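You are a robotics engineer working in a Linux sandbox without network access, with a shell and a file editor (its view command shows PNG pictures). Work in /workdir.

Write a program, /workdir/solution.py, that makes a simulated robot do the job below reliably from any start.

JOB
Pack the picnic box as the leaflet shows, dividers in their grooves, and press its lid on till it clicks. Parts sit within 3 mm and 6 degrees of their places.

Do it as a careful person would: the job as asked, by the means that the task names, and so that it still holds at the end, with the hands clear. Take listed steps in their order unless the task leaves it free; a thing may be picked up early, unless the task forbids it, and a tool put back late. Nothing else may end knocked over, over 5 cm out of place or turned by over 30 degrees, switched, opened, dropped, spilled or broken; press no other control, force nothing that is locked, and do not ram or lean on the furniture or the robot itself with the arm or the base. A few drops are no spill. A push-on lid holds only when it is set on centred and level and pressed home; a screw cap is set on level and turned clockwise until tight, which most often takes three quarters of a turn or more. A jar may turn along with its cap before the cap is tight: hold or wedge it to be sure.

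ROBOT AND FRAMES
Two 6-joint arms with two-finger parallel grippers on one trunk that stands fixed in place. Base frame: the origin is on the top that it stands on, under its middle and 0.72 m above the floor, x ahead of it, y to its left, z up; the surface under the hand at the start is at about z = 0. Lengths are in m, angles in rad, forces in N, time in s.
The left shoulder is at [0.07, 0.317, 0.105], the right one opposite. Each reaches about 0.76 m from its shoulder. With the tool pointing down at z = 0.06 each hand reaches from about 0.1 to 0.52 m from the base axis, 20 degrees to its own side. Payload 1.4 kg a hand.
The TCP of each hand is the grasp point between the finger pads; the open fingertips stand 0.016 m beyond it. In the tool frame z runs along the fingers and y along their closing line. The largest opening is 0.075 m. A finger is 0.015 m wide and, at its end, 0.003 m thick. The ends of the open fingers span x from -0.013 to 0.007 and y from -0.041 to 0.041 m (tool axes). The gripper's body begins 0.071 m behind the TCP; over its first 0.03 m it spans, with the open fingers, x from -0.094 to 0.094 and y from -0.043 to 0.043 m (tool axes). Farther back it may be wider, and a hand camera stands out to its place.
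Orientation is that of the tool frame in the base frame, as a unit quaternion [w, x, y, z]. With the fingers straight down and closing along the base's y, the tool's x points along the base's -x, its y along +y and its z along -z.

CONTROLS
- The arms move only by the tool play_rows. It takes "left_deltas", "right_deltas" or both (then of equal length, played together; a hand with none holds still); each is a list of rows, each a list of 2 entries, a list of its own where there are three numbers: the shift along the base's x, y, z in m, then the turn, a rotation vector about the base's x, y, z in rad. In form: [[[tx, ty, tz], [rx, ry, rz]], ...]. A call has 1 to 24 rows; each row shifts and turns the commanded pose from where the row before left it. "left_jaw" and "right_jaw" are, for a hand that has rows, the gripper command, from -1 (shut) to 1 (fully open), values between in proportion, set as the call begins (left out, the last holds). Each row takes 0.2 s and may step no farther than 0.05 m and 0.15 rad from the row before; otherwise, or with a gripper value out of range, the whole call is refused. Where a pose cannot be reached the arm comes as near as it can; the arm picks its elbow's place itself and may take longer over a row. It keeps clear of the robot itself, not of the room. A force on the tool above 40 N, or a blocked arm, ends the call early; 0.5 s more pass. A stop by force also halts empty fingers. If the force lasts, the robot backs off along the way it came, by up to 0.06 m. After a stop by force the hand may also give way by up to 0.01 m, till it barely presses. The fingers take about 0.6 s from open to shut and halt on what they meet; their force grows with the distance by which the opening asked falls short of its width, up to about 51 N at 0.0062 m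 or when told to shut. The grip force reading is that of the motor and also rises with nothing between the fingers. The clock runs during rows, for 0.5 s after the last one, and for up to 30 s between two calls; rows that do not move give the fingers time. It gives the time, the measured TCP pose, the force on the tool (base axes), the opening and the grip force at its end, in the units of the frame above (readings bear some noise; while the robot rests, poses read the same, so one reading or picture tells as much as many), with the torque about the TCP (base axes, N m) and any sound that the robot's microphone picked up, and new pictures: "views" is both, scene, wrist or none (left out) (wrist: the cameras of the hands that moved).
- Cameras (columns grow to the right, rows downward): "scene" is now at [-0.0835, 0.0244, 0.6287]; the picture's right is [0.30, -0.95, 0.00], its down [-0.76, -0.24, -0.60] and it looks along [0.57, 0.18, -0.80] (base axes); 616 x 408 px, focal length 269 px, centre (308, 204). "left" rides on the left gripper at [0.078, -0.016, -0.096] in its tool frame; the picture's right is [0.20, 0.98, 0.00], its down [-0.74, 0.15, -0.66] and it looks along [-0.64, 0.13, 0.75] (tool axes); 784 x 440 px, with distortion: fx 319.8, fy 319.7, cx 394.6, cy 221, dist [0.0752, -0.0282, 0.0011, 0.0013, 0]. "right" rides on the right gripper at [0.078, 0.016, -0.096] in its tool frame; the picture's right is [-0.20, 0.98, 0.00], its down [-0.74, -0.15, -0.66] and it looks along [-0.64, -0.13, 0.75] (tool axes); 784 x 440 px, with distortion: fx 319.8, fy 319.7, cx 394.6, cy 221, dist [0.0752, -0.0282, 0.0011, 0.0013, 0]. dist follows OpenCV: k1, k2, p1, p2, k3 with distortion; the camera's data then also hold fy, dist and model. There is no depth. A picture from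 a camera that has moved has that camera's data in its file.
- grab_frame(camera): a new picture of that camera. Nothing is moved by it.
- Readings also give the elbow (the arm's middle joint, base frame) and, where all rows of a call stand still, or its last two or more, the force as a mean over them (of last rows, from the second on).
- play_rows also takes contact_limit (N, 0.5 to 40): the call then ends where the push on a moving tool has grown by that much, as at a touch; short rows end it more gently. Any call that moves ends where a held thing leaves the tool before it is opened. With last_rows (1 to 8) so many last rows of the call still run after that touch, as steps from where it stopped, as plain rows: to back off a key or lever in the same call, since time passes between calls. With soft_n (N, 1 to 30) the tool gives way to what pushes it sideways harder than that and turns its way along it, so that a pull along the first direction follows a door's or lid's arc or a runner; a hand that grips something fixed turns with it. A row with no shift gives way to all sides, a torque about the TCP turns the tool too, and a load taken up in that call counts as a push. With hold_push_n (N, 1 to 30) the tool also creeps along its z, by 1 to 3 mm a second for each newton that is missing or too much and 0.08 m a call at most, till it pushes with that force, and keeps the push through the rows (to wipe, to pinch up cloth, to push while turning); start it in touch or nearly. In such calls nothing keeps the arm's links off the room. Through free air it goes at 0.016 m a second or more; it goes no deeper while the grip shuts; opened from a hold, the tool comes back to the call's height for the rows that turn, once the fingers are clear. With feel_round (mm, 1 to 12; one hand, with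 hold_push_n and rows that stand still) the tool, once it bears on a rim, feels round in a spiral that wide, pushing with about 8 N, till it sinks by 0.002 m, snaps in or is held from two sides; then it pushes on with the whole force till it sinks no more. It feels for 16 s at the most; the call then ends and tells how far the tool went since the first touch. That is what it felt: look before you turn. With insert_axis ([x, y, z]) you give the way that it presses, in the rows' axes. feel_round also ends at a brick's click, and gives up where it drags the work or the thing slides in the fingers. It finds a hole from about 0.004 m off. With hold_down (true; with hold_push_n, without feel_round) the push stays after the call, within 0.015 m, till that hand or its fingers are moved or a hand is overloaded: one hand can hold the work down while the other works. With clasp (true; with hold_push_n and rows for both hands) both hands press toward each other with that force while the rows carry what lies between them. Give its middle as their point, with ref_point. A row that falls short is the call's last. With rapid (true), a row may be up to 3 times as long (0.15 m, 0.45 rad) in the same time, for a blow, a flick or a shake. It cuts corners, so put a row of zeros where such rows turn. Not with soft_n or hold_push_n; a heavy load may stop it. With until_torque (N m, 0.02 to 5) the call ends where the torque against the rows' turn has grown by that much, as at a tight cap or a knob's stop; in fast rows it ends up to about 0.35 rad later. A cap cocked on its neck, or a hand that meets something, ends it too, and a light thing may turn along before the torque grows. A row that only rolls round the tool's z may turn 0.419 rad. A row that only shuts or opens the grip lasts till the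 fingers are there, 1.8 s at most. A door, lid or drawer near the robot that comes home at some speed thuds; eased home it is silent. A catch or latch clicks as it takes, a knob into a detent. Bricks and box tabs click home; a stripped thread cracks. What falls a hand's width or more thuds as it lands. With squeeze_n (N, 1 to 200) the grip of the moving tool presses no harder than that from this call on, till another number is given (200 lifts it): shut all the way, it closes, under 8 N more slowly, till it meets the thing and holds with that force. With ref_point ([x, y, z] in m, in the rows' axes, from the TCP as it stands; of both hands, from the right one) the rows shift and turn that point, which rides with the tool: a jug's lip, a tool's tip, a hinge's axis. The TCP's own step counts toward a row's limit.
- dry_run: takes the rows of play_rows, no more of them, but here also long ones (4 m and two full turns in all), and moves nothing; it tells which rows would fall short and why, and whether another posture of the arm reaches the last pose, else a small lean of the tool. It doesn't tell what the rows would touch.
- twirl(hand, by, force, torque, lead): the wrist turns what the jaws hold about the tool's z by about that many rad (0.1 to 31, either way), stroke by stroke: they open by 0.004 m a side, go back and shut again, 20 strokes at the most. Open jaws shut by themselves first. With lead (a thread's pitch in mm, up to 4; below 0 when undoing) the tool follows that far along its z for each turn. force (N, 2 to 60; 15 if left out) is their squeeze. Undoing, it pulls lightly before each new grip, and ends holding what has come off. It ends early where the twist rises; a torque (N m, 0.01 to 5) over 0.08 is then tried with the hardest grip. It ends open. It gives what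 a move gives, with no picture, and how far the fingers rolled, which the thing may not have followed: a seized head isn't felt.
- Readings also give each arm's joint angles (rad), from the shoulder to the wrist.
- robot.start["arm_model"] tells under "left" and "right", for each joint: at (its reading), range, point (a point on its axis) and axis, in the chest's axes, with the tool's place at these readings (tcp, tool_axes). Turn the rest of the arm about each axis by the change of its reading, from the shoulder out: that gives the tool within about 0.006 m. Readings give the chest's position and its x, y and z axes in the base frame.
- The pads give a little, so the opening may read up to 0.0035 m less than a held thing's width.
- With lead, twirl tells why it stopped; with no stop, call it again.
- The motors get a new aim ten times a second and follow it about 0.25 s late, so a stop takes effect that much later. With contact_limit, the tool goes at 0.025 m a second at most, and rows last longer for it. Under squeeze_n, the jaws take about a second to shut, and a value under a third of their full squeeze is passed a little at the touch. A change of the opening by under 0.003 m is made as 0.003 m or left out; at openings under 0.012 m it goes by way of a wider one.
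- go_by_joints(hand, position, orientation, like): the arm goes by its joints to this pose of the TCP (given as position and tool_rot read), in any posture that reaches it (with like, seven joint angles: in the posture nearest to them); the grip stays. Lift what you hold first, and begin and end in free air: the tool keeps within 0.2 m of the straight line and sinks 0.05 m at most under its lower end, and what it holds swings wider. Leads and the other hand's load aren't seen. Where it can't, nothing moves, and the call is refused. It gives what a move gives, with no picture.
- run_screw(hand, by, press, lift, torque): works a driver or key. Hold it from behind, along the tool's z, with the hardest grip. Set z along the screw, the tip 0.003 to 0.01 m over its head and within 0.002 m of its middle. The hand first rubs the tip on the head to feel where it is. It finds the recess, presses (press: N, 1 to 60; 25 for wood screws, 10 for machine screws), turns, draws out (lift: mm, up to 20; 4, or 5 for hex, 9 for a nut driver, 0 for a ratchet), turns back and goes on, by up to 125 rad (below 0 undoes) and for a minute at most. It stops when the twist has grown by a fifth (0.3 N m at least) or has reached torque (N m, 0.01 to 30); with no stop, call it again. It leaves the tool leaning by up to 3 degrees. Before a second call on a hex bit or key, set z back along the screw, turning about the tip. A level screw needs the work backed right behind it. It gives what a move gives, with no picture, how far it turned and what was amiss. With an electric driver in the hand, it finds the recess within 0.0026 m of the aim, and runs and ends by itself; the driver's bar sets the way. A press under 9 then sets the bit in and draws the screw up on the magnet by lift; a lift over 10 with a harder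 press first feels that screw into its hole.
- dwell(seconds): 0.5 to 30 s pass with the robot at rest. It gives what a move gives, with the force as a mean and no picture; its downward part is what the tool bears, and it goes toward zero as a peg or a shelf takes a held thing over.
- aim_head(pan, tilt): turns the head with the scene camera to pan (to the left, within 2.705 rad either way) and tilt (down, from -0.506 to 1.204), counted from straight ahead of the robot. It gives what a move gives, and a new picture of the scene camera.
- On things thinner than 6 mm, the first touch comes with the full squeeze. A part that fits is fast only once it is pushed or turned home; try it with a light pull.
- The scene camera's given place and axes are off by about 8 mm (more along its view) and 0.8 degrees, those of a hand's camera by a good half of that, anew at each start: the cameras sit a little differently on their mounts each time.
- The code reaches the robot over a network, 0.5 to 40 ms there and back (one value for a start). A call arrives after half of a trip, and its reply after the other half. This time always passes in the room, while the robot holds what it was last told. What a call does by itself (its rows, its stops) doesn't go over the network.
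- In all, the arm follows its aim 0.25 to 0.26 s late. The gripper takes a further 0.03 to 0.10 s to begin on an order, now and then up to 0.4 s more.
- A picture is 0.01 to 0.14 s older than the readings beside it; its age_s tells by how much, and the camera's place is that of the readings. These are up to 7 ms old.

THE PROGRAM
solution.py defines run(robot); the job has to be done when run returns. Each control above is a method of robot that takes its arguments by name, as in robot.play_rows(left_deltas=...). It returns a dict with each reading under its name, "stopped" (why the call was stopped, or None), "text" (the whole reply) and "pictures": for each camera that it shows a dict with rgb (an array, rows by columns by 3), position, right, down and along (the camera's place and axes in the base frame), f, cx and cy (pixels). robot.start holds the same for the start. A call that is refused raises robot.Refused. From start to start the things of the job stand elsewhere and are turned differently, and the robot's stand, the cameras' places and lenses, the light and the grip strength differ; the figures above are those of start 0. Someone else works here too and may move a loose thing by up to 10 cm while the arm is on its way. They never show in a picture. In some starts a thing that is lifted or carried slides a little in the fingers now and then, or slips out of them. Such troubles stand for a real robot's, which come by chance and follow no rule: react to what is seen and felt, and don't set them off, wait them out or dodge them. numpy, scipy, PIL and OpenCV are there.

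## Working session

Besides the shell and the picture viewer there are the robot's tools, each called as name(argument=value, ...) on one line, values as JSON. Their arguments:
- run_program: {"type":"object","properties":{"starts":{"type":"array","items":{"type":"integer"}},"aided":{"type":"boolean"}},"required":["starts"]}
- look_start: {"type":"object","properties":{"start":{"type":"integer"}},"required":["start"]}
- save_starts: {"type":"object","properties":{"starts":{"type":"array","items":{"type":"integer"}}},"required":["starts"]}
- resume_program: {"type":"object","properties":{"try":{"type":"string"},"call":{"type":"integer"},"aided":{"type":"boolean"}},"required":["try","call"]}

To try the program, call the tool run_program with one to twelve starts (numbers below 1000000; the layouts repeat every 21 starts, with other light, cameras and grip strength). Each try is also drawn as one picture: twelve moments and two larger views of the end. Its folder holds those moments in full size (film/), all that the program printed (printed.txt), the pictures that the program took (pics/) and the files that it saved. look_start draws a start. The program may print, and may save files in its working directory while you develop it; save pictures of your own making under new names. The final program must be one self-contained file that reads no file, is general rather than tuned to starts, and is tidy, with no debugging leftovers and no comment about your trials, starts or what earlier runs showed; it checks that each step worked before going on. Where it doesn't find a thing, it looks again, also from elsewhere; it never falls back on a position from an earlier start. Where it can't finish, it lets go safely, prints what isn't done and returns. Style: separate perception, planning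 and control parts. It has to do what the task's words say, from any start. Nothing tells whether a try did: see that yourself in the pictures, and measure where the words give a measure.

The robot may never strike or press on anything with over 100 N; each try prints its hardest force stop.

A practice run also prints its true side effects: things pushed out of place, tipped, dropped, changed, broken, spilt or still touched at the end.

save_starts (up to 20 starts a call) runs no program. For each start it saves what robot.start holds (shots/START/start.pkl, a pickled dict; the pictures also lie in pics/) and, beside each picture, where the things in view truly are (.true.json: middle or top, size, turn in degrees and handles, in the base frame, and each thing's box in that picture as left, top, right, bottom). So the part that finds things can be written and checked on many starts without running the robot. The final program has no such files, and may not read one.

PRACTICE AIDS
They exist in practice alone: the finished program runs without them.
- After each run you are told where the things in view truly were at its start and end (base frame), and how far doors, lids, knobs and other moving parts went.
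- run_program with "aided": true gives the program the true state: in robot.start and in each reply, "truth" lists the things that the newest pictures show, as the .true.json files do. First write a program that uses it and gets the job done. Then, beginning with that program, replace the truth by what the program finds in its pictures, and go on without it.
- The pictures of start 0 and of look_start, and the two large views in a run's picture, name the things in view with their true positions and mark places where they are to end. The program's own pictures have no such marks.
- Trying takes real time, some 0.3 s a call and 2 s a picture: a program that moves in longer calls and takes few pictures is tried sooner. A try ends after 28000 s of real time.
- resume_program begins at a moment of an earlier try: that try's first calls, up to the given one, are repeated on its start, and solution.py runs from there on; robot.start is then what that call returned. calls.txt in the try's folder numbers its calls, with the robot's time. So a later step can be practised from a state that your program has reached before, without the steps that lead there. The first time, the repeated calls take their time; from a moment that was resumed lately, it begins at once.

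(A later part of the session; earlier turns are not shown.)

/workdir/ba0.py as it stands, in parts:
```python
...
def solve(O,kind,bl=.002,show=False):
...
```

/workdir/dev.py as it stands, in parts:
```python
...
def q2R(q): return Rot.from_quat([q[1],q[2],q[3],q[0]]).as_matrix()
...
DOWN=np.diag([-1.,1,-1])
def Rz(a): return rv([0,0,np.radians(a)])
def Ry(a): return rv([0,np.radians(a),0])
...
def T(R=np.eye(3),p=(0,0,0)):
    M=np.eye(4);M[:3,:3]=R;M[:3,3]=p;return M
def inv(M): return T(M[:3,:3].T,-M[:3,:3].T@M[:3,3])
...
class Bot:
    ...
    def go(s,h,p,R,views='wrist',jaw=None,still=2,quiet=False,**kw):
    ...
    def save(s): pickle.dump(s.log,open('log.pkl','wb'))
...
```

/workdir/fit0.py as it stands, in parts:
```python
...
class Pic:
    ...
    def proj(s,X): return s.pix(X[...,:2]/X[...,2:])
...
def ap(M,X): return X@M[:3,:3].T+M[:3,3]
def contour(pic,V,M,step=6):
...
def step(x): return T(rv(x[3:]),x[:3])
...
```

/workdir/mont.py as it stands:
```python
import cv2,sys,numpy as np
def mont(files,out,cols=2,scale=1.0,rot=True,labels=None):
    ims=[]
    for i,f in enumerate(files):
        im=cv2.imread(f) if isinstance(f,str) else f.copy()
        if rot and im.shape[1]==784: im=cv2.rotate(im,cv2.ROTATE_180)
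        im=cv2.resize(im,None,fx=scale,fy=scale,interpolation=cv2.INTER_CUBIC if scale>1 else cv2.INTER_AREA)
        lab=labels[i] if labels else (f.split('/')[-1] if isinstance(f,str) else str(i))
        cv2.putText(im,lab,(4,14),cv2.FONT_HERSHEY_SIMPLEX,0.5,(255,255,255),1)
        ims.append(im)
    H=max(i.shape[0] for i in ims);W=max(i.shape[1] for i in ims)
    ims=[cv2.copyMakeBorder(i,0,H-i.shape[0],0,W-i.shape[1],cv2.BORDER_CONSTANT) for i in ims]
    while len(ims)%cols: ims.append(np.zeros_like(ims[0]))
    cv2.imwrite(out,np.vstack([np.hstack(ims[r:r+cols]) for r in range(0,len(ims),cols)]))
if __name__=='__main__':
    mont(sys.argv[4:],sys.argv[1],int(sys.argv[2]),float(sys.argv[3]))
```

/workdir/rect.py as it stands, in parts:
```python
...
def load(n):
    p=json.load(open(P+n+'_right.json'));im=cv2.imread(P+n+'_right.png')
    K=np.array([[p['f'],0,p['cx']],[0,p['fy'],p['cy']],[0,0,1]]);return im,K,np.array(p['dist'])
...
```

View /workdir/v/a.png

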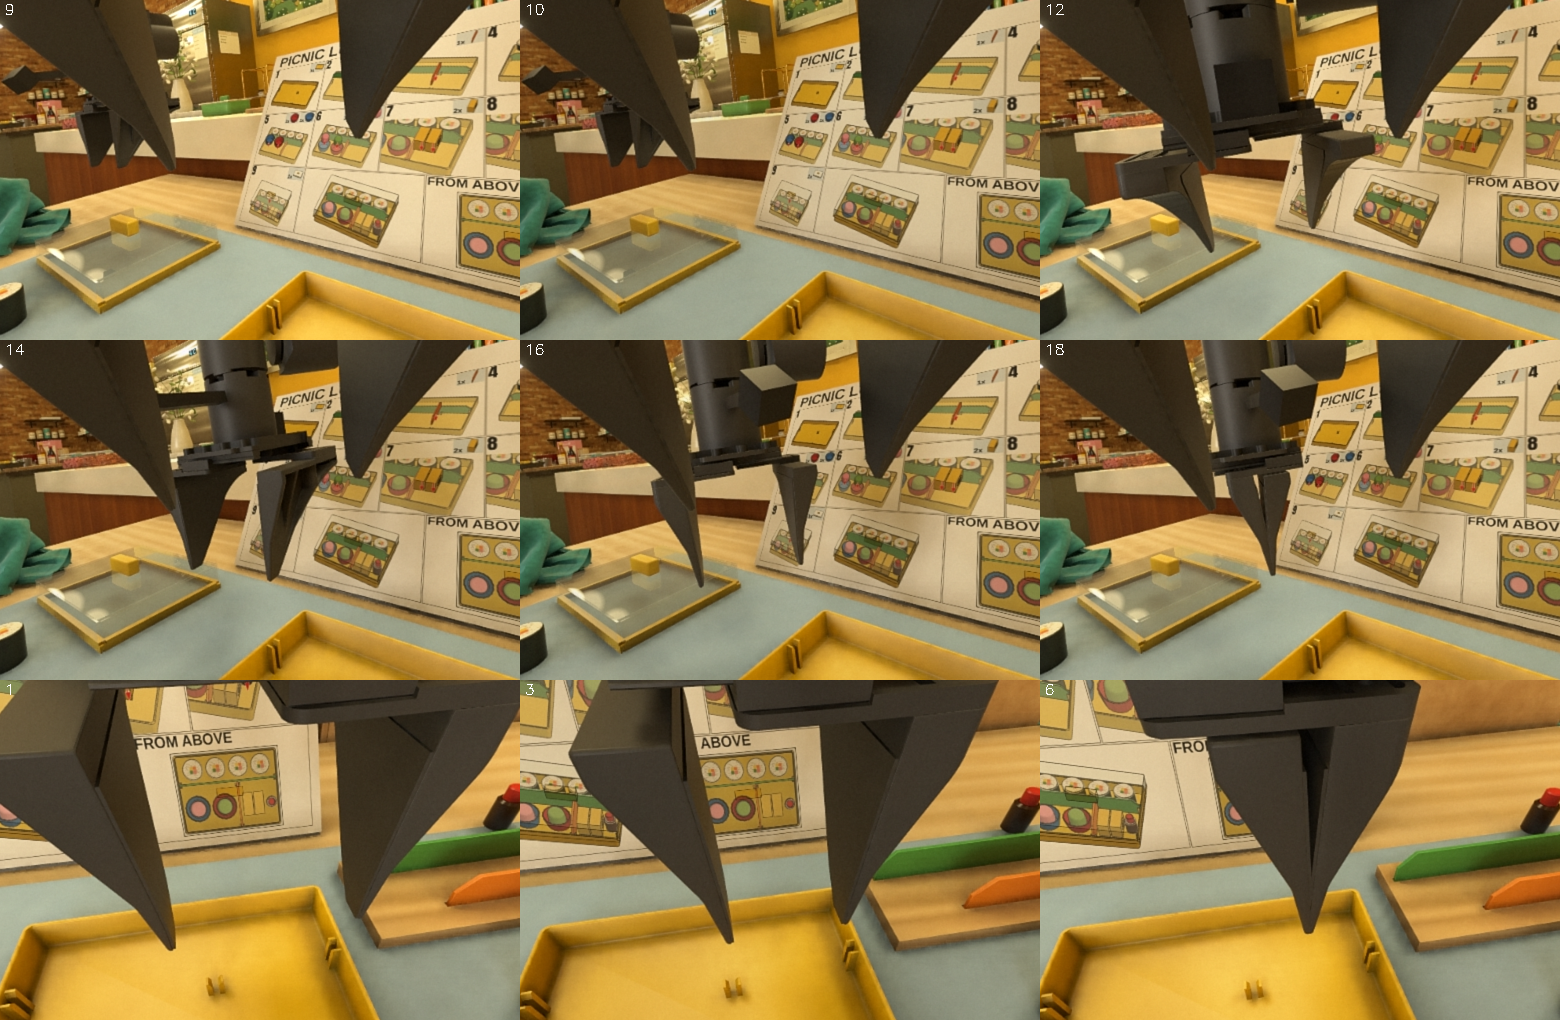

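View /workdir/v/b.png

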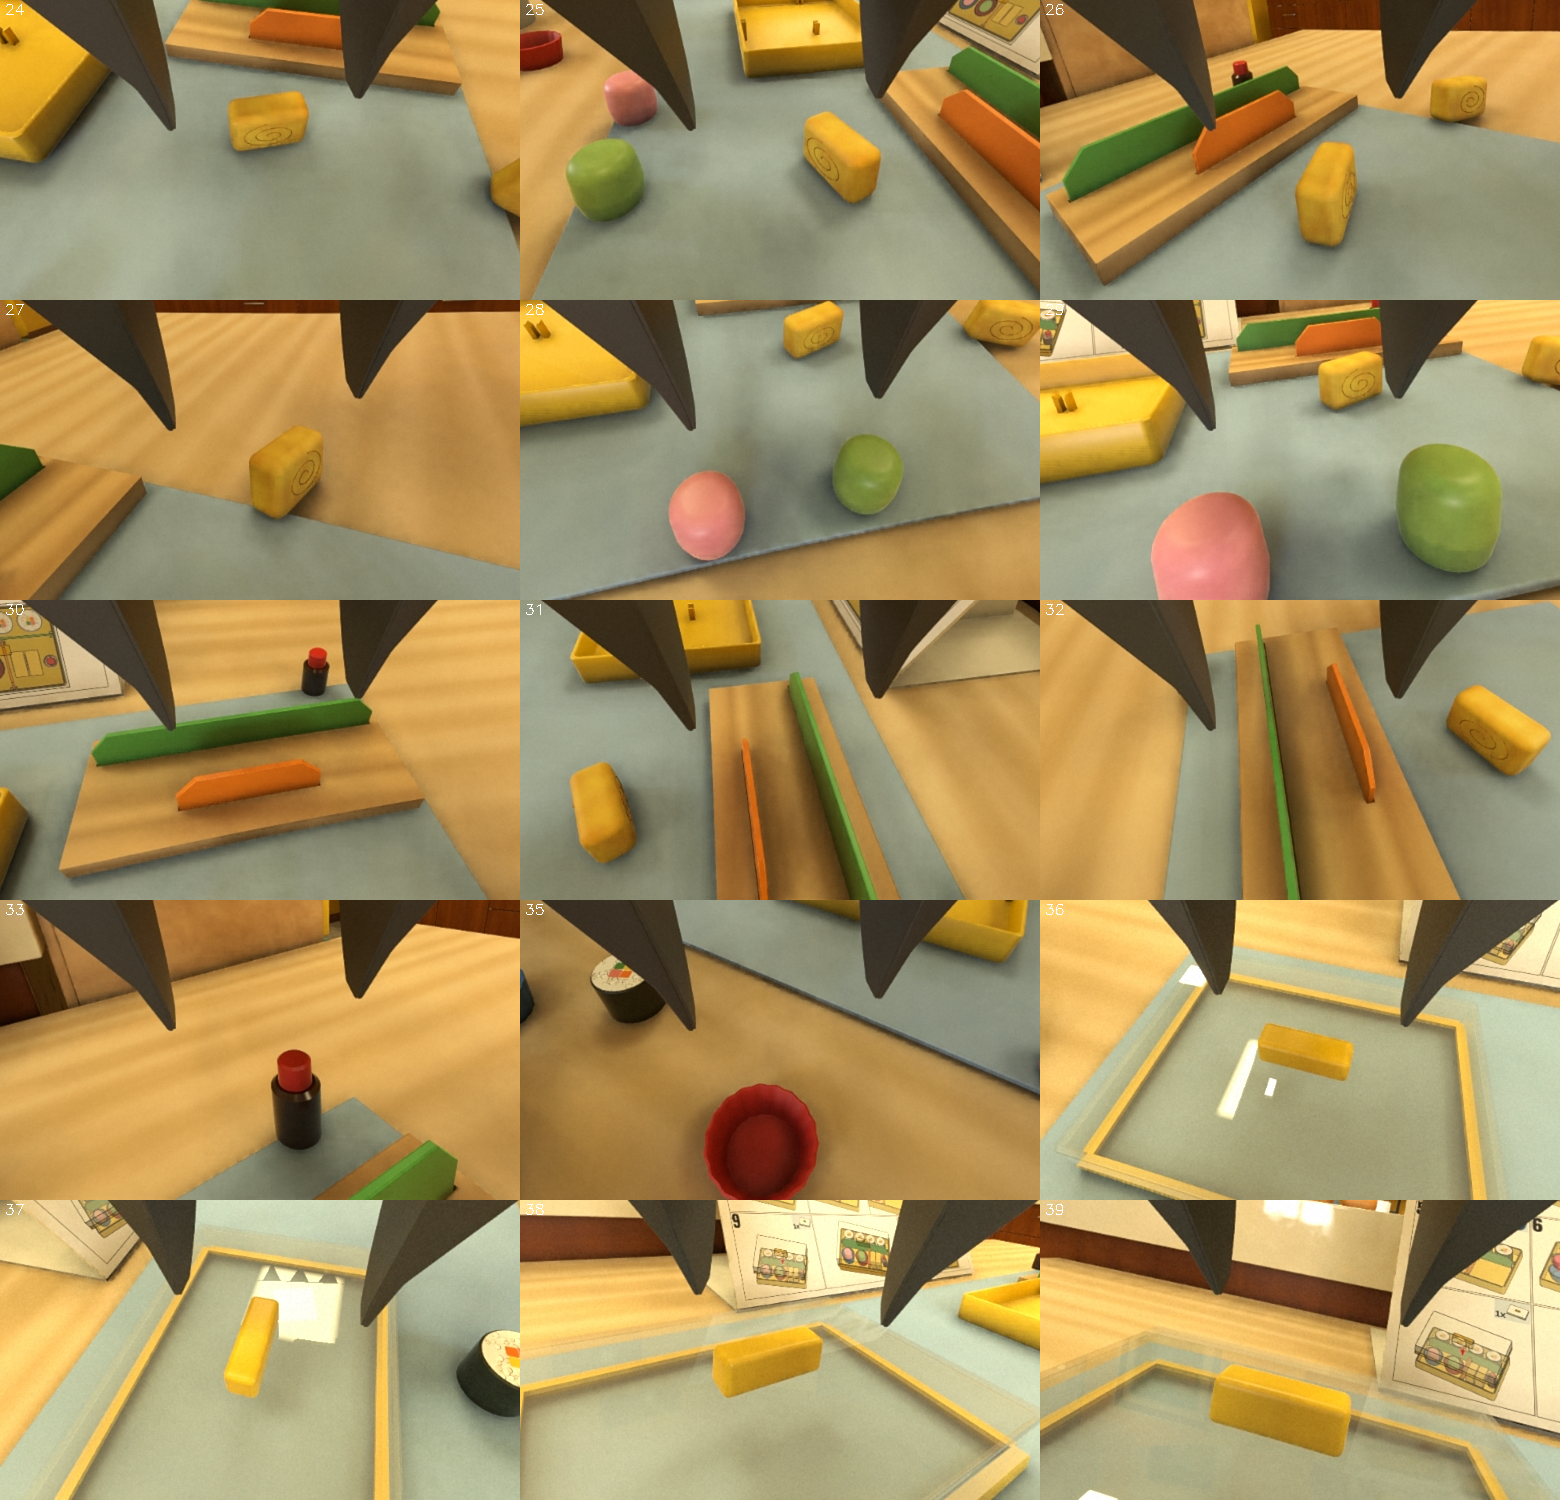

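```bash
cd /workdir; python3 - <<'E'
from fit0 import *
from mont import mont
log=pickle.load(open('runs/006_start26/log.pkl','rb'))
ims=[]
for i in(12,14,16,18,21):
    r=log[i-1];pic=Pic(log[i]['pictures']['right']);A=T(q2R(r['left_tool_rot']),r['left_position']);M=inv(pic.T)@A
    im=cv2.cvtColor(log[i]['pictures']['right']['rgb'],cv2.COLOR_RGB2BGR);im=(255*(im/255.)**.55).astype('u1')
    S=3;im=cv2.resize(im,None,fx=S,fy=S,interpolation=cv2.INTER_CUBIC)
    w=r['left_grip_width']/2
    pt=lambda X:tuple(((pic.proj(ap(M,np.array([X],float)))[0]+.5)*S).astype(int))
    for e,c in zip(np.eye(3),[(0,0,255),(0,255,0),(255,0,0)]): cv2.line(im,pt([0,0,0]),pt(e*.016),c,1)
    for s in(-1,1):
        for z in(.016,0,-.02,-.04,-.06): cv2.circle(im,pt([0,s*w,z]),3,(0,255,255),1)
    c=pt([-.02,0,-.04]);im=cv2.copyMakeBorder(im,500,500,500,500,0)[c[1]+500-260:c[1]+500+300,c[0]+500-390:c[0]+500+390]
    ims.append(cv2.rotate(im,cv2.ROTATE_180));print(i,inv(M)[:3,3].round(3),w)
mont(ims,'v/a.png',2,1)
E
```

```text
12 [-0.259  0.01  -0.084] 0.0375
14 [ 0.176 -0.191 -0.082] 0.0375
16 [ 0.26  -0.01  -0.085] 0.0375
18 [ 0.259 -0.009 -0.085] 0.0
21 [-0.26   0.008 -0.085] 0.0
```

View /workdir/v/a.png

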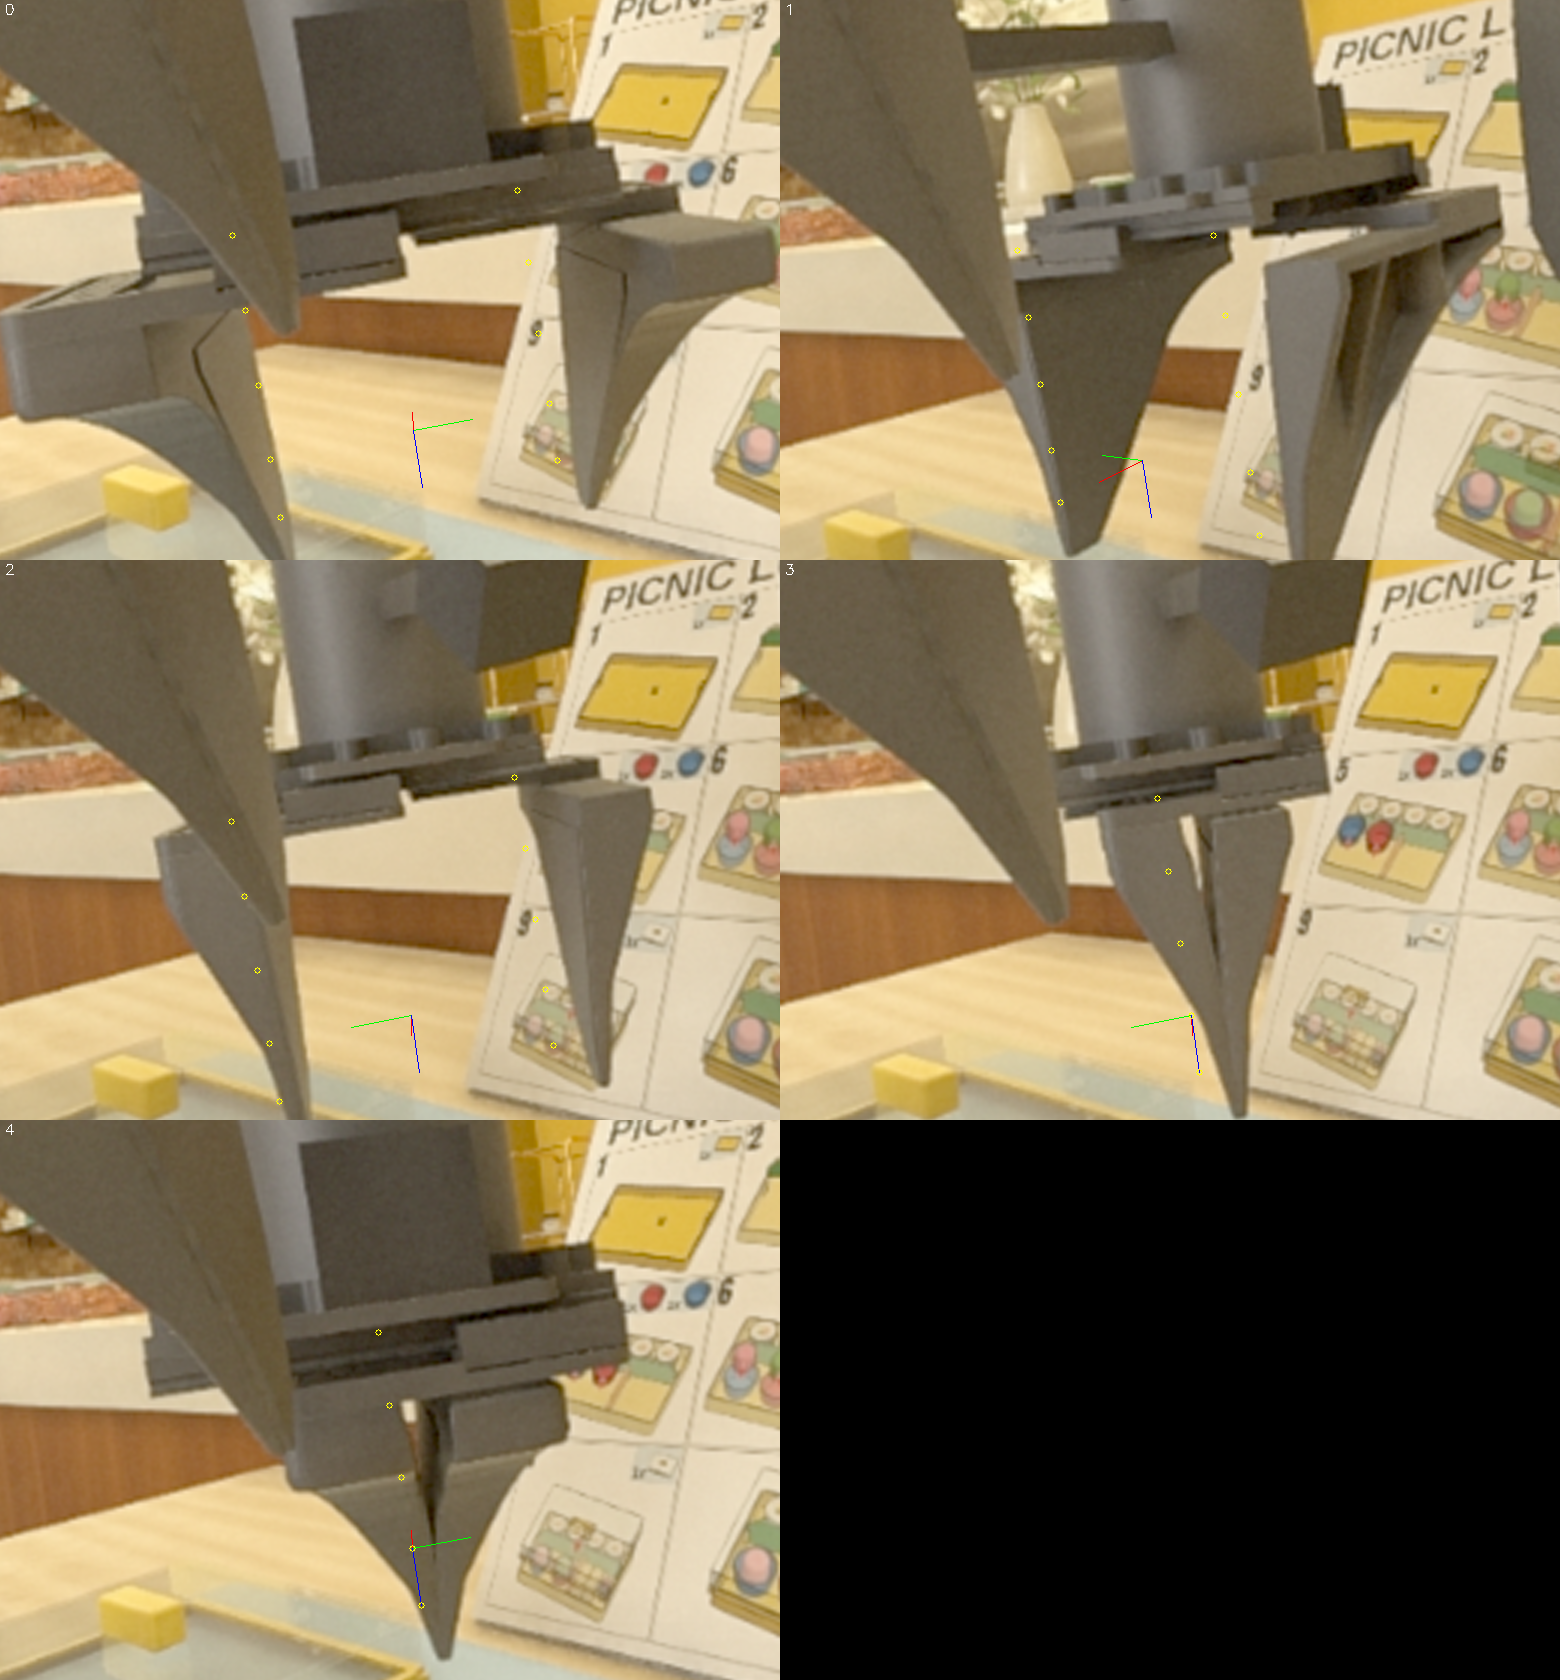

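```bash
cd /workdir; cat > solution.py <<'E'
import sys; sys.path.insert(0,'/workdir')
from dev import *
def run(robot):
    b=Bot(robot)
    for j in(1,.5,0,-.5,-1,1):
        b.go('left',[0.33,0.20,0.12],Rz(-90)@Ry(5)@DOWN,jaw=j,still=4,quiet=True)
    for j in(1,.5,0,-.5,-1,1):
        b.go('right',[0.33,-0.20,0.10],Rz(80)@DOWN,jaw=j,still=4,quiet=True)
    b.go('right',[0.30,-0.12,0.17],Rz(75)@Ry(-35)@DOWN,views='none')
    for yaw,jaw in((-15,1),(-15,-1),(-45,-1),(15,-1),(45,-1),(65,-1),(65,1),(-75,-1),(-105,-1),(-135,-1),(-135,1)):
        b.go('left',[0.32,0.02,0.075],Rz(yaw)@DOWN,jaw=jaw,views='none',still=4)
        r=robot.grab_frame(camera='right');b.log.append(r)
    b.save()
E
```

```text
(no output)
```

run_program(starts=[17])

```text
start 17: the program ran to its end; ended at 50 s after 35 calls; force stops 0; side effects: none; picture: runs/007_start17/film.png
truly, at the start (base frame, m): seaweed rice roll middle [0.27, 0.362, 0.021], turned 54.0 degrees; long divider middle [0.445, -0.325, 0.026], turned -90.0 degrees; short divider middle [0.405, -0.325, 0.026], turned -90.0 degrees; sauce bottle middle [0.337, -0.366, 0.026], turned 145.0 degrees; seaweed rice roll middle [0.139, 0.209, 0.015], turned -65.0 degrees; seaweed rice roll middle [0.232, 0.15, 0.021], turned 53.0 degrees; fluted cup middle [0.109, 0.028, 0.011], turned 128.0 degrees; rice cake middle [0.161, -0.26, 0.016], turned -130.0 degrees; fluted cup middle [0.257, -0.263, 0.017], turned -84.0 degrees; rice cake middle [0.249, -0.382, 0.022], turned -164.0 degrees; omelette slice middle [0.315, -0.265, 0.021], turned -90.0 degrees; omelette slice middle [0.313, -0.458, 0.015], turned 91.0 degrees; snap lid middle [0.385, 0.24, 0.031], turned -90.0 degrees; picnic box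 middle [0.36, -0.102, 0.019], turned -90.0 degrees; picnic lunch kit board middle [0.35, -0.03, 0.009], turned -90.0 degrees; teal class t-shirt middle [0.303, 0.534, 0.032], its own corners (two of the hem, then the upper outer ends) [[0.224, 0.53, 0.001], [0.296, 0.538, 0.001], [0.352, 0.436, 0.001], [0.248, 0.611, 0.001]], the middle of its top edge [0.387, 0.512, 0.005], 21% lying open
truly, at the end (base frame, m): seaweed rice roll middle [0.27, 0.362, 0.021], turned 54.0 degrees; long divider middle [0.445, -0.325, 0.026], turned -90.0 degrees; short divider middle [0.405, -0.325, 0.026], turned -90.0 degrees; sauce bottle middle [0.337, -0.366, 0.026], turned 145.0 degrees; seaweed rice roll middle [0.198, 0.394, 0.015], turned 61.0 degrees; seaweed rice roll middle [0.139, 0.209, 0.015], turned -65.0 degrees; seaweed rice roll middle [0.232, 0.15, 0.021], turned 53.0 degrees; fluted cup middle [0.109, 0.028, 0.011], turned 128.0 degrees; rice cake middle [0.161, -0.26, 0.016], turned -130.0 degrees; fluted cup middle [0.257, -0.263, 0.017], turned -84.0 degrees; rice cake middle [0.249, -0.382, 0.022], turned -164.0 degrees; omelette slice middle [0.315, -0.265, 0.021], turned -90.0 degrees; omelette slice middle [0.313, -0.458, 0.015], turned 91.0 degrees; snap lid middle [0.385, 0.24, 0.031], turned -90.0 degrees; picnic lunch kit board middle [0.35, -0.03, 0.009], turned -90.0 degrees; picnic box middle [0.36, -0.102, 0.019], turned -90.0 degrees
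right [ 0.3  -0.12  0.17] err [ 0.4 -1.1 -0.8] [-0.3   0.   -0.01] None 27.0 [0.2, 0.1, 0.3] []
left [0.32  0.02  0.075] err [ 0.5  0.8 -0.2] [ 0.34 -0.04 -0.17] None 30.3 [-1.6, 1.1, -0.8] []
left [0.32  0.02  0.075] err [ 0.2  0.8 -0.6] [ 0.36  0.07 -0.06] None 32.3 [-1.7, 1.8, -0.4] []
left [0.32  0.02  0.075] err [0.5 0.5 0.8] [-0.04 -0.11  0.23] None 34.4 [-2.2, 1.6, -1.1] []
left [0.32  0.02  0.075] err [-0.4  0.5 -0.8] [ 0.31  0.27 -0.64] None 37.3 [0.1, -1.2, -0.8] []
left [0.32  0.02  0.075] err [-0.5  0.8 -1.3] [ 0.27  0.24 -0.48] None 39.5 [1.6, -0.6, 1.0] []
left [0.32  0.02  0.075] err [-0.6  0.5 -0.8] [ 0.26  0.44 -0.48] None 41.4 [1.3, -0.4, 0.1] []
left [0.32  0.02  0.075] err [0.1 0.8 0.1] [ 0.04  0.16 -0.07] None 43.5 [-2.3, -0.1, -0.4] []
left [0.32  0.02  0.075] err [-12.9   5.9   0.8] [-0.37 -0.3  23.3 ] None 47.3 [-1.4, 2.5, -0.3] ['left hand out of reach, approached as far as the arm can:row 16 (row 16: the arm would meet the other arm; short by 0.004 m and 0.122 rad)']
left [0.32  0.02  0.075] err [-12.8   5.9   0.8] [-0.45 -0.2  53.3 ] None 48.0 [-1.7, 1.3, -0.9] ['left hand out of reach, approached as far as the arm can:row 1 (row 1: the arm would meet the other arm; short by 0.002 m and 0.14 rad)']
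left [0.32  0.02  0.075] err [-12.5   5.6   1.2] [ 5.000e-02 -1.200e-01  8.269e+01] None 48.7 [-1.2, 0.4, -0.4] ['left hand out of reach, approached as far as the arm can:row 1 (row 1: the arm would meet the other arm; short by 0.003 m and 0.122 rad)']
left [0.32  0.02  0.075] err [-12.8   6.5  -0.1] [ 0.21 -0.18 82.54] None 50.0 [0.9, -2.1, 0.0] ['left hand out of reach, approached as far as the arm can:row 1 (row 1: the arm would meet the other arm; short by 0.003 m and 0.14 rad)']
```

```bash
cd /workdir; python3 - <<'E'
from fit0 import *
from mont import mont
log=pickle.load(open('runs/007_start17/log.pkl','rb'))
ims=[]
ii=[i for i,r in enumerate(log) if 'taken' in r];print(ii)
for i in ii[:8]:
    r=log[i-1];pic=Pic(log[i]['pictures']['right']);A=T(q2R(r['left_tool_rot']),r['left_position']);M=inv(pic.T)@A
    im=cv2.cvtColor(log[i]['pictures']['right']['rgb'],cv2.COLOR_RGB2BGR);im=(255*(im/255.)**.55).astype('u1')
    S=2;im=cv2.resize(im,None,fx=S,fy=S,interpolation=cv2.INTER_CUBIC)
    w=r['left_grip_width']/2
    pt=lambda X:tuple(((pic.proj(ap(M,np.array([X],float)))[0]+.5)*S).astype(int))
    for e,c in zip(np.eye(3),[(0,0,255),(0,255,0),(255,0,0)]): cv2.line(im,pt([0,0,0]),pt(e*.016),c,1)
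    c=pt([-.02,0,-.04]);im=cv2.copyMakeBorder(im,500,500,500,500,0)[c[1]+500-160:c[1]+500+220,c[0]+500-260:c[0]+500+260]
    ims.append(cv2.rotate(im,cv2.ROTATE_180));print(i,inv(M)[:3,3].round(3),w)
mont(ims,'v/a.png',3,1)
E
```

```text
[15, 17, 19, 21, 23, 25, 27, 29, 31, 33, 35]
15 [-0.001 -0.261 -0.13 ] 0.0374
17 [-0.001 -0.26  -0.13 ] 0.0
19 [-0.13  -0.226 -0.127] 0.0
21 [ 0.127 -0.227 -0.13 ] 0.0
23 [ 0.224 -0.133 -0.131] 0.0
25 [ 0.256 -0.048 -0.13 ] 0.0
27 [ 0.257 -0.046 -0.128] 0.03755
29 [-0.17  -0.202 -0.126] 0.0
```

View /workdir/v/a.png

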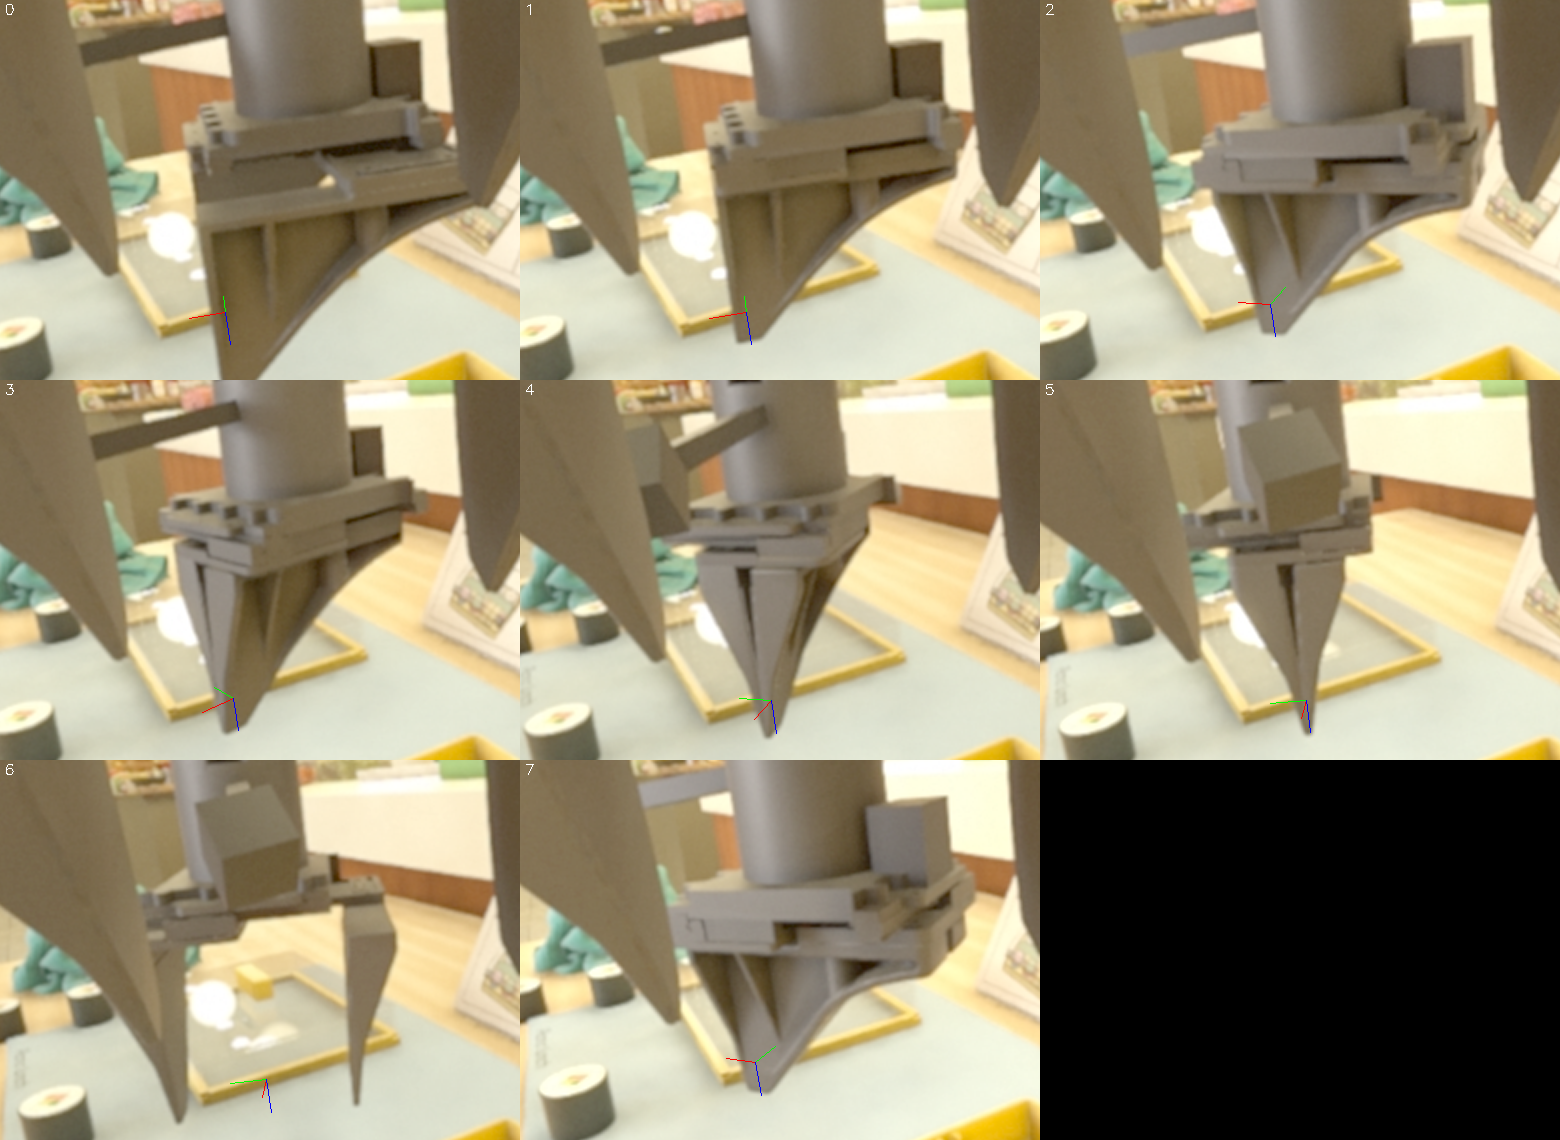

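```bash
cd /workdir; cat > fing.py <<'E'
from fit0 import *
from mont import mont
np.set_printoptions(linewidth=200,suppress=True)
log=pickle.load(open('runs/007_start17/log.pkl','rb'));log2=pickle.load(open('runs/006_start26/log.pkl','rb'))
ZS=np.array([16,12,-2,-20,-36,-50,-58.])
x0=np.array([[5]*7,[-4,-8,-17,-30,-46,-75,-92],[2,2.7,5,12,18,22,22],[0,0,0,1,2.5,4,5]],float)
def pieces(P,w):
    o=[]
    for s in(1,-1):
        sec=[np.array([[P[0,i],s*(w+P[3,i]),z],[P[0,i],s*(w+P[2,i]),z],[P[1,i],s*(w+P[2,i]),z],[P[1,i],s*(w+P[3,i]),z]])*1e-3 for i,z in enumerate(ZS)]
        o+=[np.vstack(sec[i:i+2]) for i in range(len(ZS)-1)]
    return o
def sdist(pic,ps,M,x):
    D=[]
    for V in ps:
        X=ap(M,V);y=X[:,:2]/X[:,2:];y=y[cv2.convexHull(y.astype('f4'),returnPoints=False).ravel()]
        d=np.roll(y,-1,0)-y;n=np.c_[d[:,1],-d[:,0]];n/=np.linalg.norm(n,axis=1)[:,None]+1e-12
        D.append((x@n.T-(n*y).sum(1)).max(1))
    return np.min(D,0)*320
def pts(p):
    g=cv2.resize(p['rgb'].max(2).astype('f4'),None,fx=3,fy=3,interpolation=cv2.INTER_LINEAR)
    lo=cv2.erode(g,np.ones((15,15)));hi=cv2.dilate(g,np.ones((15,15)));m=(g<(lo+hi)/2).astype('u1')
    e=(m>cv2.erode(m,np.ones((3,3))))&(hi>lo*1.6+25)&(lo<110);v,u=np.nonzero(e);uv=(np.c_[u,v][::5]+.5)/3-.5
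    K=np.array([[p['f'],0,p['cx']],[0,p['fy'],p['cy']],[0,0,1]]);return cv2.undistortPoints(uv.reshape(-1,1,2),K,np.array(p['dist'])).reshape(-1,2)
views=[]
for L,idx,g0 in((log,range(1,13),0),(log2,range(1,7),2)):
    for i in idx:
        r=L[i];h=r['hand'];p=r['pictures'][h];pic=Pic(p);s=1 if h=='right' else -1
        views.append([pic,inv(pic.T)@T(q2R(r[h+'_tool_rot']),r[h+'_position']),r[h+'_grip_width']*500,pts(p),g0+(h=='left'),p])
    for v in views:
        v[1]=[u for u in views if u[4]==v[4]][0][1]
g=3
for i in(15,17,19,21,23,25,27,29):
    r=log[i-1];p=log[i]['pictures']['right'];pic=Pic(p);views.append([pic,inv(pic.T)@T(q2R(r['left_tool_rot']),r['left_position']),r['left_grip_width']*500,pts(p),g,p]);g+=1
x=np.r_[x0.ravel(),np.zeros(6*g)];sd=np.r_[np.repeat([3,4,4,2],7),np.tile([.003]*3+[.006]*3,3),np.tile([.004]*3+[.03]*3,g-3)];xp=x.copy();sd[21:24]=.05
def MM(x,v): return v[1]@step(x[28+6*v[4]:34+6*v[4]])
for gate in(8,5,3,2,1.5,1.2,1):
    sel=[]
    for v in views:
        ps=pieces(x[:28].reshape(4,7),v[2]);d=sdist(v[0],ps,MM(x,v),v[3]);top=sdist(v[0],[ps[5][4:],ps[11][4:]],MM(x,v),v[3])
        sel.append(v[3][(abs(d)<gate*(1 if v[4]<3 else .7))&(top>8)])
    f=lambda x:np.concatenate([sdist(v[0],pieces(x[:28].reshape(4,7),v[2]),MM(x,v),s) for v,s in zip(views,sel)])
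    for it in range(2):
        r=f(x);Jm=np.array([(f(x+e*sd*1e-2)-r)/1e-2 for e in np.eye(len(x))]).T;w=1/(1+(r/(gate/3))**2)/4
        x=x+sd*np.linalg.solve((Jm.T*w)@Jm+np.eye(len(x)),-(Jm.T*w)@r-(x-xp)/sd)
    print(gate,len(r),np.median(abs(r)))
print(x[:28].reshape(4,7).round(1));print((x[28:].reshape(-1,6)*[1e3,1e3,1e3,57,57,57]).round(1))
ims=[]
for v in [views[i] for i in(0,4,8,19,21,23)]:
    im=cv2.cvtColor(v[5]['rgb'],cv2.COLOR_RGB2BGR);im=cv2.resize(im,None,fx=2,fy=2)
    for V in pieces(x[:28].reshape(4,7),v[2]):
        for u in contour(v[0],V,MM(x,v),2)[1]: cv2.circle(im,(int(u[0]*2+1),int(u[1]*2+1)),0,(0,0,255))
    ims.append(cv2.rotate(im,cv2.ROTATE_180)[80:680,390:1170] if v[4]<3 else cv2.rotate(im,cv2.ROTATE_180)[280:880,390:1170])
mont(ims,'v/a.png',2,1)
E
time python3 fing.py
```

```text
8 9943 1.9760343448301754
5 10517 0.7145367333482855
3 10298 0.5000544867866585
2 10003 0.3679758905322128
1.5 9299 0.28083545731812265
1.2 8886 0.2466666394061634
1 8526 0.2114098495711647
[[  4.1   8.8   5.    5.6   4.9   4.9   2. ]
 [ -0.6  -5.5 -18.  -34.6 -48.9 -70.2 -92.1]
 [  0.9   0.1   5.    8.9  16.3  22.2  27.2]
 [  0.    0.1   0.    1.1   2.1   4.    3.2]]
[[-0.8 -1.2  0.4  0.7  0.  -0.1]
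 [ 1.9  3.5  2.3  0.1 -0.   0.3]
 [-0.  -2.7  0.9  0.6 -0.1  0.6]
 [ 0.6 -0.5  1.7 -0.1 -0.2 -0.8]
 [ 0.5 -0.5  1.2  0.  -0.2  0. ]
 [-1.2  0.2  0.9  0.   0.4 -0.1]
 [ 1.1 -0.3  1.3  0.2 -0.3 -0.1]
 [ 0.1  1.   0.1 -0.  -0.  -0. ]
 [-0.4  0.2 -0.8 -0.8  0.  -0.3]
 [ 1.3  0.4  0.5 -0.4 -0.1 -0.8]
 [-1.   0.8  0.6 -0.2  0.5 -0.2]]
real	0m42.168s
user	0m43.308s
sys	0m0.528s
```

View /workdir/v/a.png

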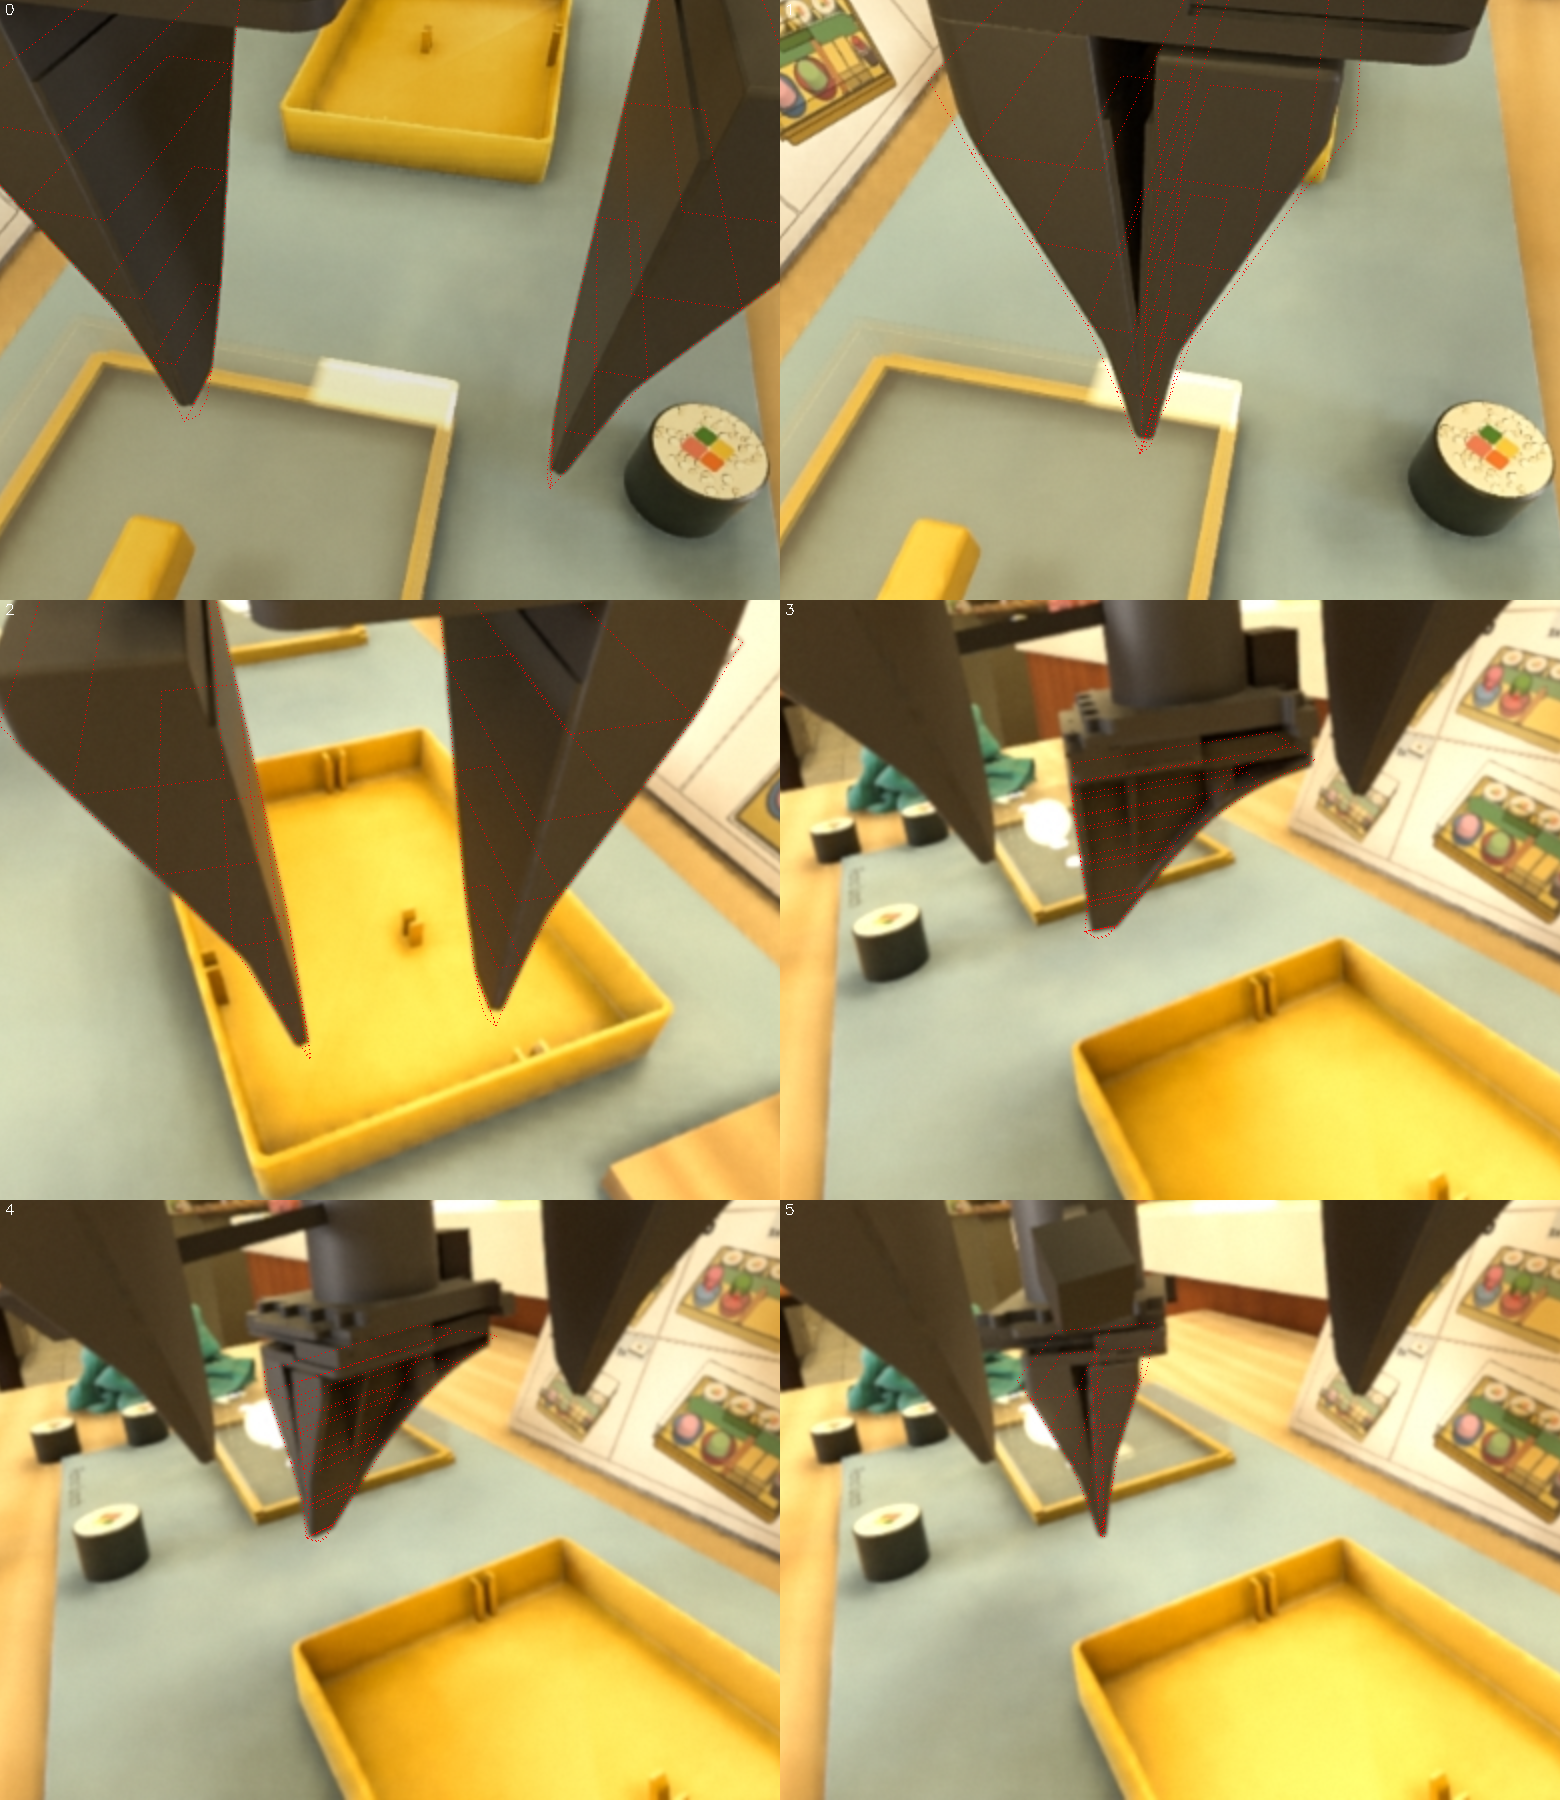

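```bash
cd /workdir; python3 - <<'E'
s=open('fing.py').read()
s=s.replace("ZS=np.array([16,12,-2,-20,-36,-50,-58.])","ZS=np.array([16,7,-2,-18,-34,-47,-55.])")
s=s.replace("x0=np.array([[5]*7,[-4,-8,-17,-30,-46,-75,-92],[2,2.7,5,12,18,22,22],[0,0,0,1,2.5,4,5]],float)","x0=np.array([[5]*7,[-4,-12,-20,-34,-48,-72,-92],[2,3.3,4.5,10,16,22,24],[0,0,0,1,2.5,4,4]],float)")
s=s.replace("sd[21:24]=.05","sd[21:24]=.05;sd[:7]=.1;sd[7]=1;sd[14]=.5;x[28:46]=np.array([[-.8,-1.2,-2,.7,0,-.1],[1.9,3.5,0,.1,0,.3],[0,-2.7,-1.5,.6,-.1,.6]]).ravel()/np.tile([1e3,1e3,1e3,57,57,57],3);x=np.r_[x,0];xp=np.r_[xp,0];sd=np.r_[sd,1]")
s=s.replace("x[:28].reshape(4,7),v[2])","x[:28].reshape(4,7),v[2]+x[-1]*(v[2]<1))").replace("print((x[28:]","print(x[-1]);print((x[28:-1]")
s=s.replace("for gate in(8,5,3,2,1.5,1.2,1)","for gate in(10,8,6,4,3,2.5,2)")
s=s.replace("mont(ims,'v/a.png',2,1)","mont([i[200:560,100:680] for i in ims[:3]],'v/a.png',3,.9)")
open('fing.py','w').write(s)
E
time python3 fing.py
```

```text
10 12333 0.43524103562712746
8 11864 0.33826778334423935
6 11682 0.29775833764250415
4 11377 0.2600031493060051
3 11212 0.23759892203349064
2.5 11002 0.2191463381242459
2 10782 0.20501828888955576
[[  5.    5.    5.    5.1   5.1   4.9   4.9]
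 [ -5.1 -13.7 -21.3 -36.4 -50.7 -66.3 -92.5]
 [  2.5   4.4   5.6  10.1  17.   22.4  25.8]
 [  0.1   0.    0.1   1.3   2.2   3.3   3.2]]
-1.076919590116603
[[-0.9 -1.2 -3.4  0.8 -0.1 -0.1]
 [ 1.9  3.5 -1.5  0.   0.1  0.3]
 [ 0.1 -2.7 -3.6  0.1  0.3  0.2]
 [ 0.9  3.  -0.7 -0.5  0.8 -0.4]
 [ 1.   1.5 -1.4 -0.5  0.8  0.1]
 [ 0.9  1.7 -0.9  0.2  1.5  0.3]
 [ 1.1  1.7 -0.7 -0.5  0.3  0. ]
 [ 0.2  1.3 -1.2 -0.3  0.2 -0.4]
 [-0.9  0.3 -1.8 -0.9 -0.1 -0.5]
 [ 0.5  0.4 -2.7 -0.5 -0.3 -0.9]
 [ 0.3  0.9 -1.9  0.6  0.3 -0.1]]
real	0m47.516s
user	0m48.557s
sys	0m0.627s
```

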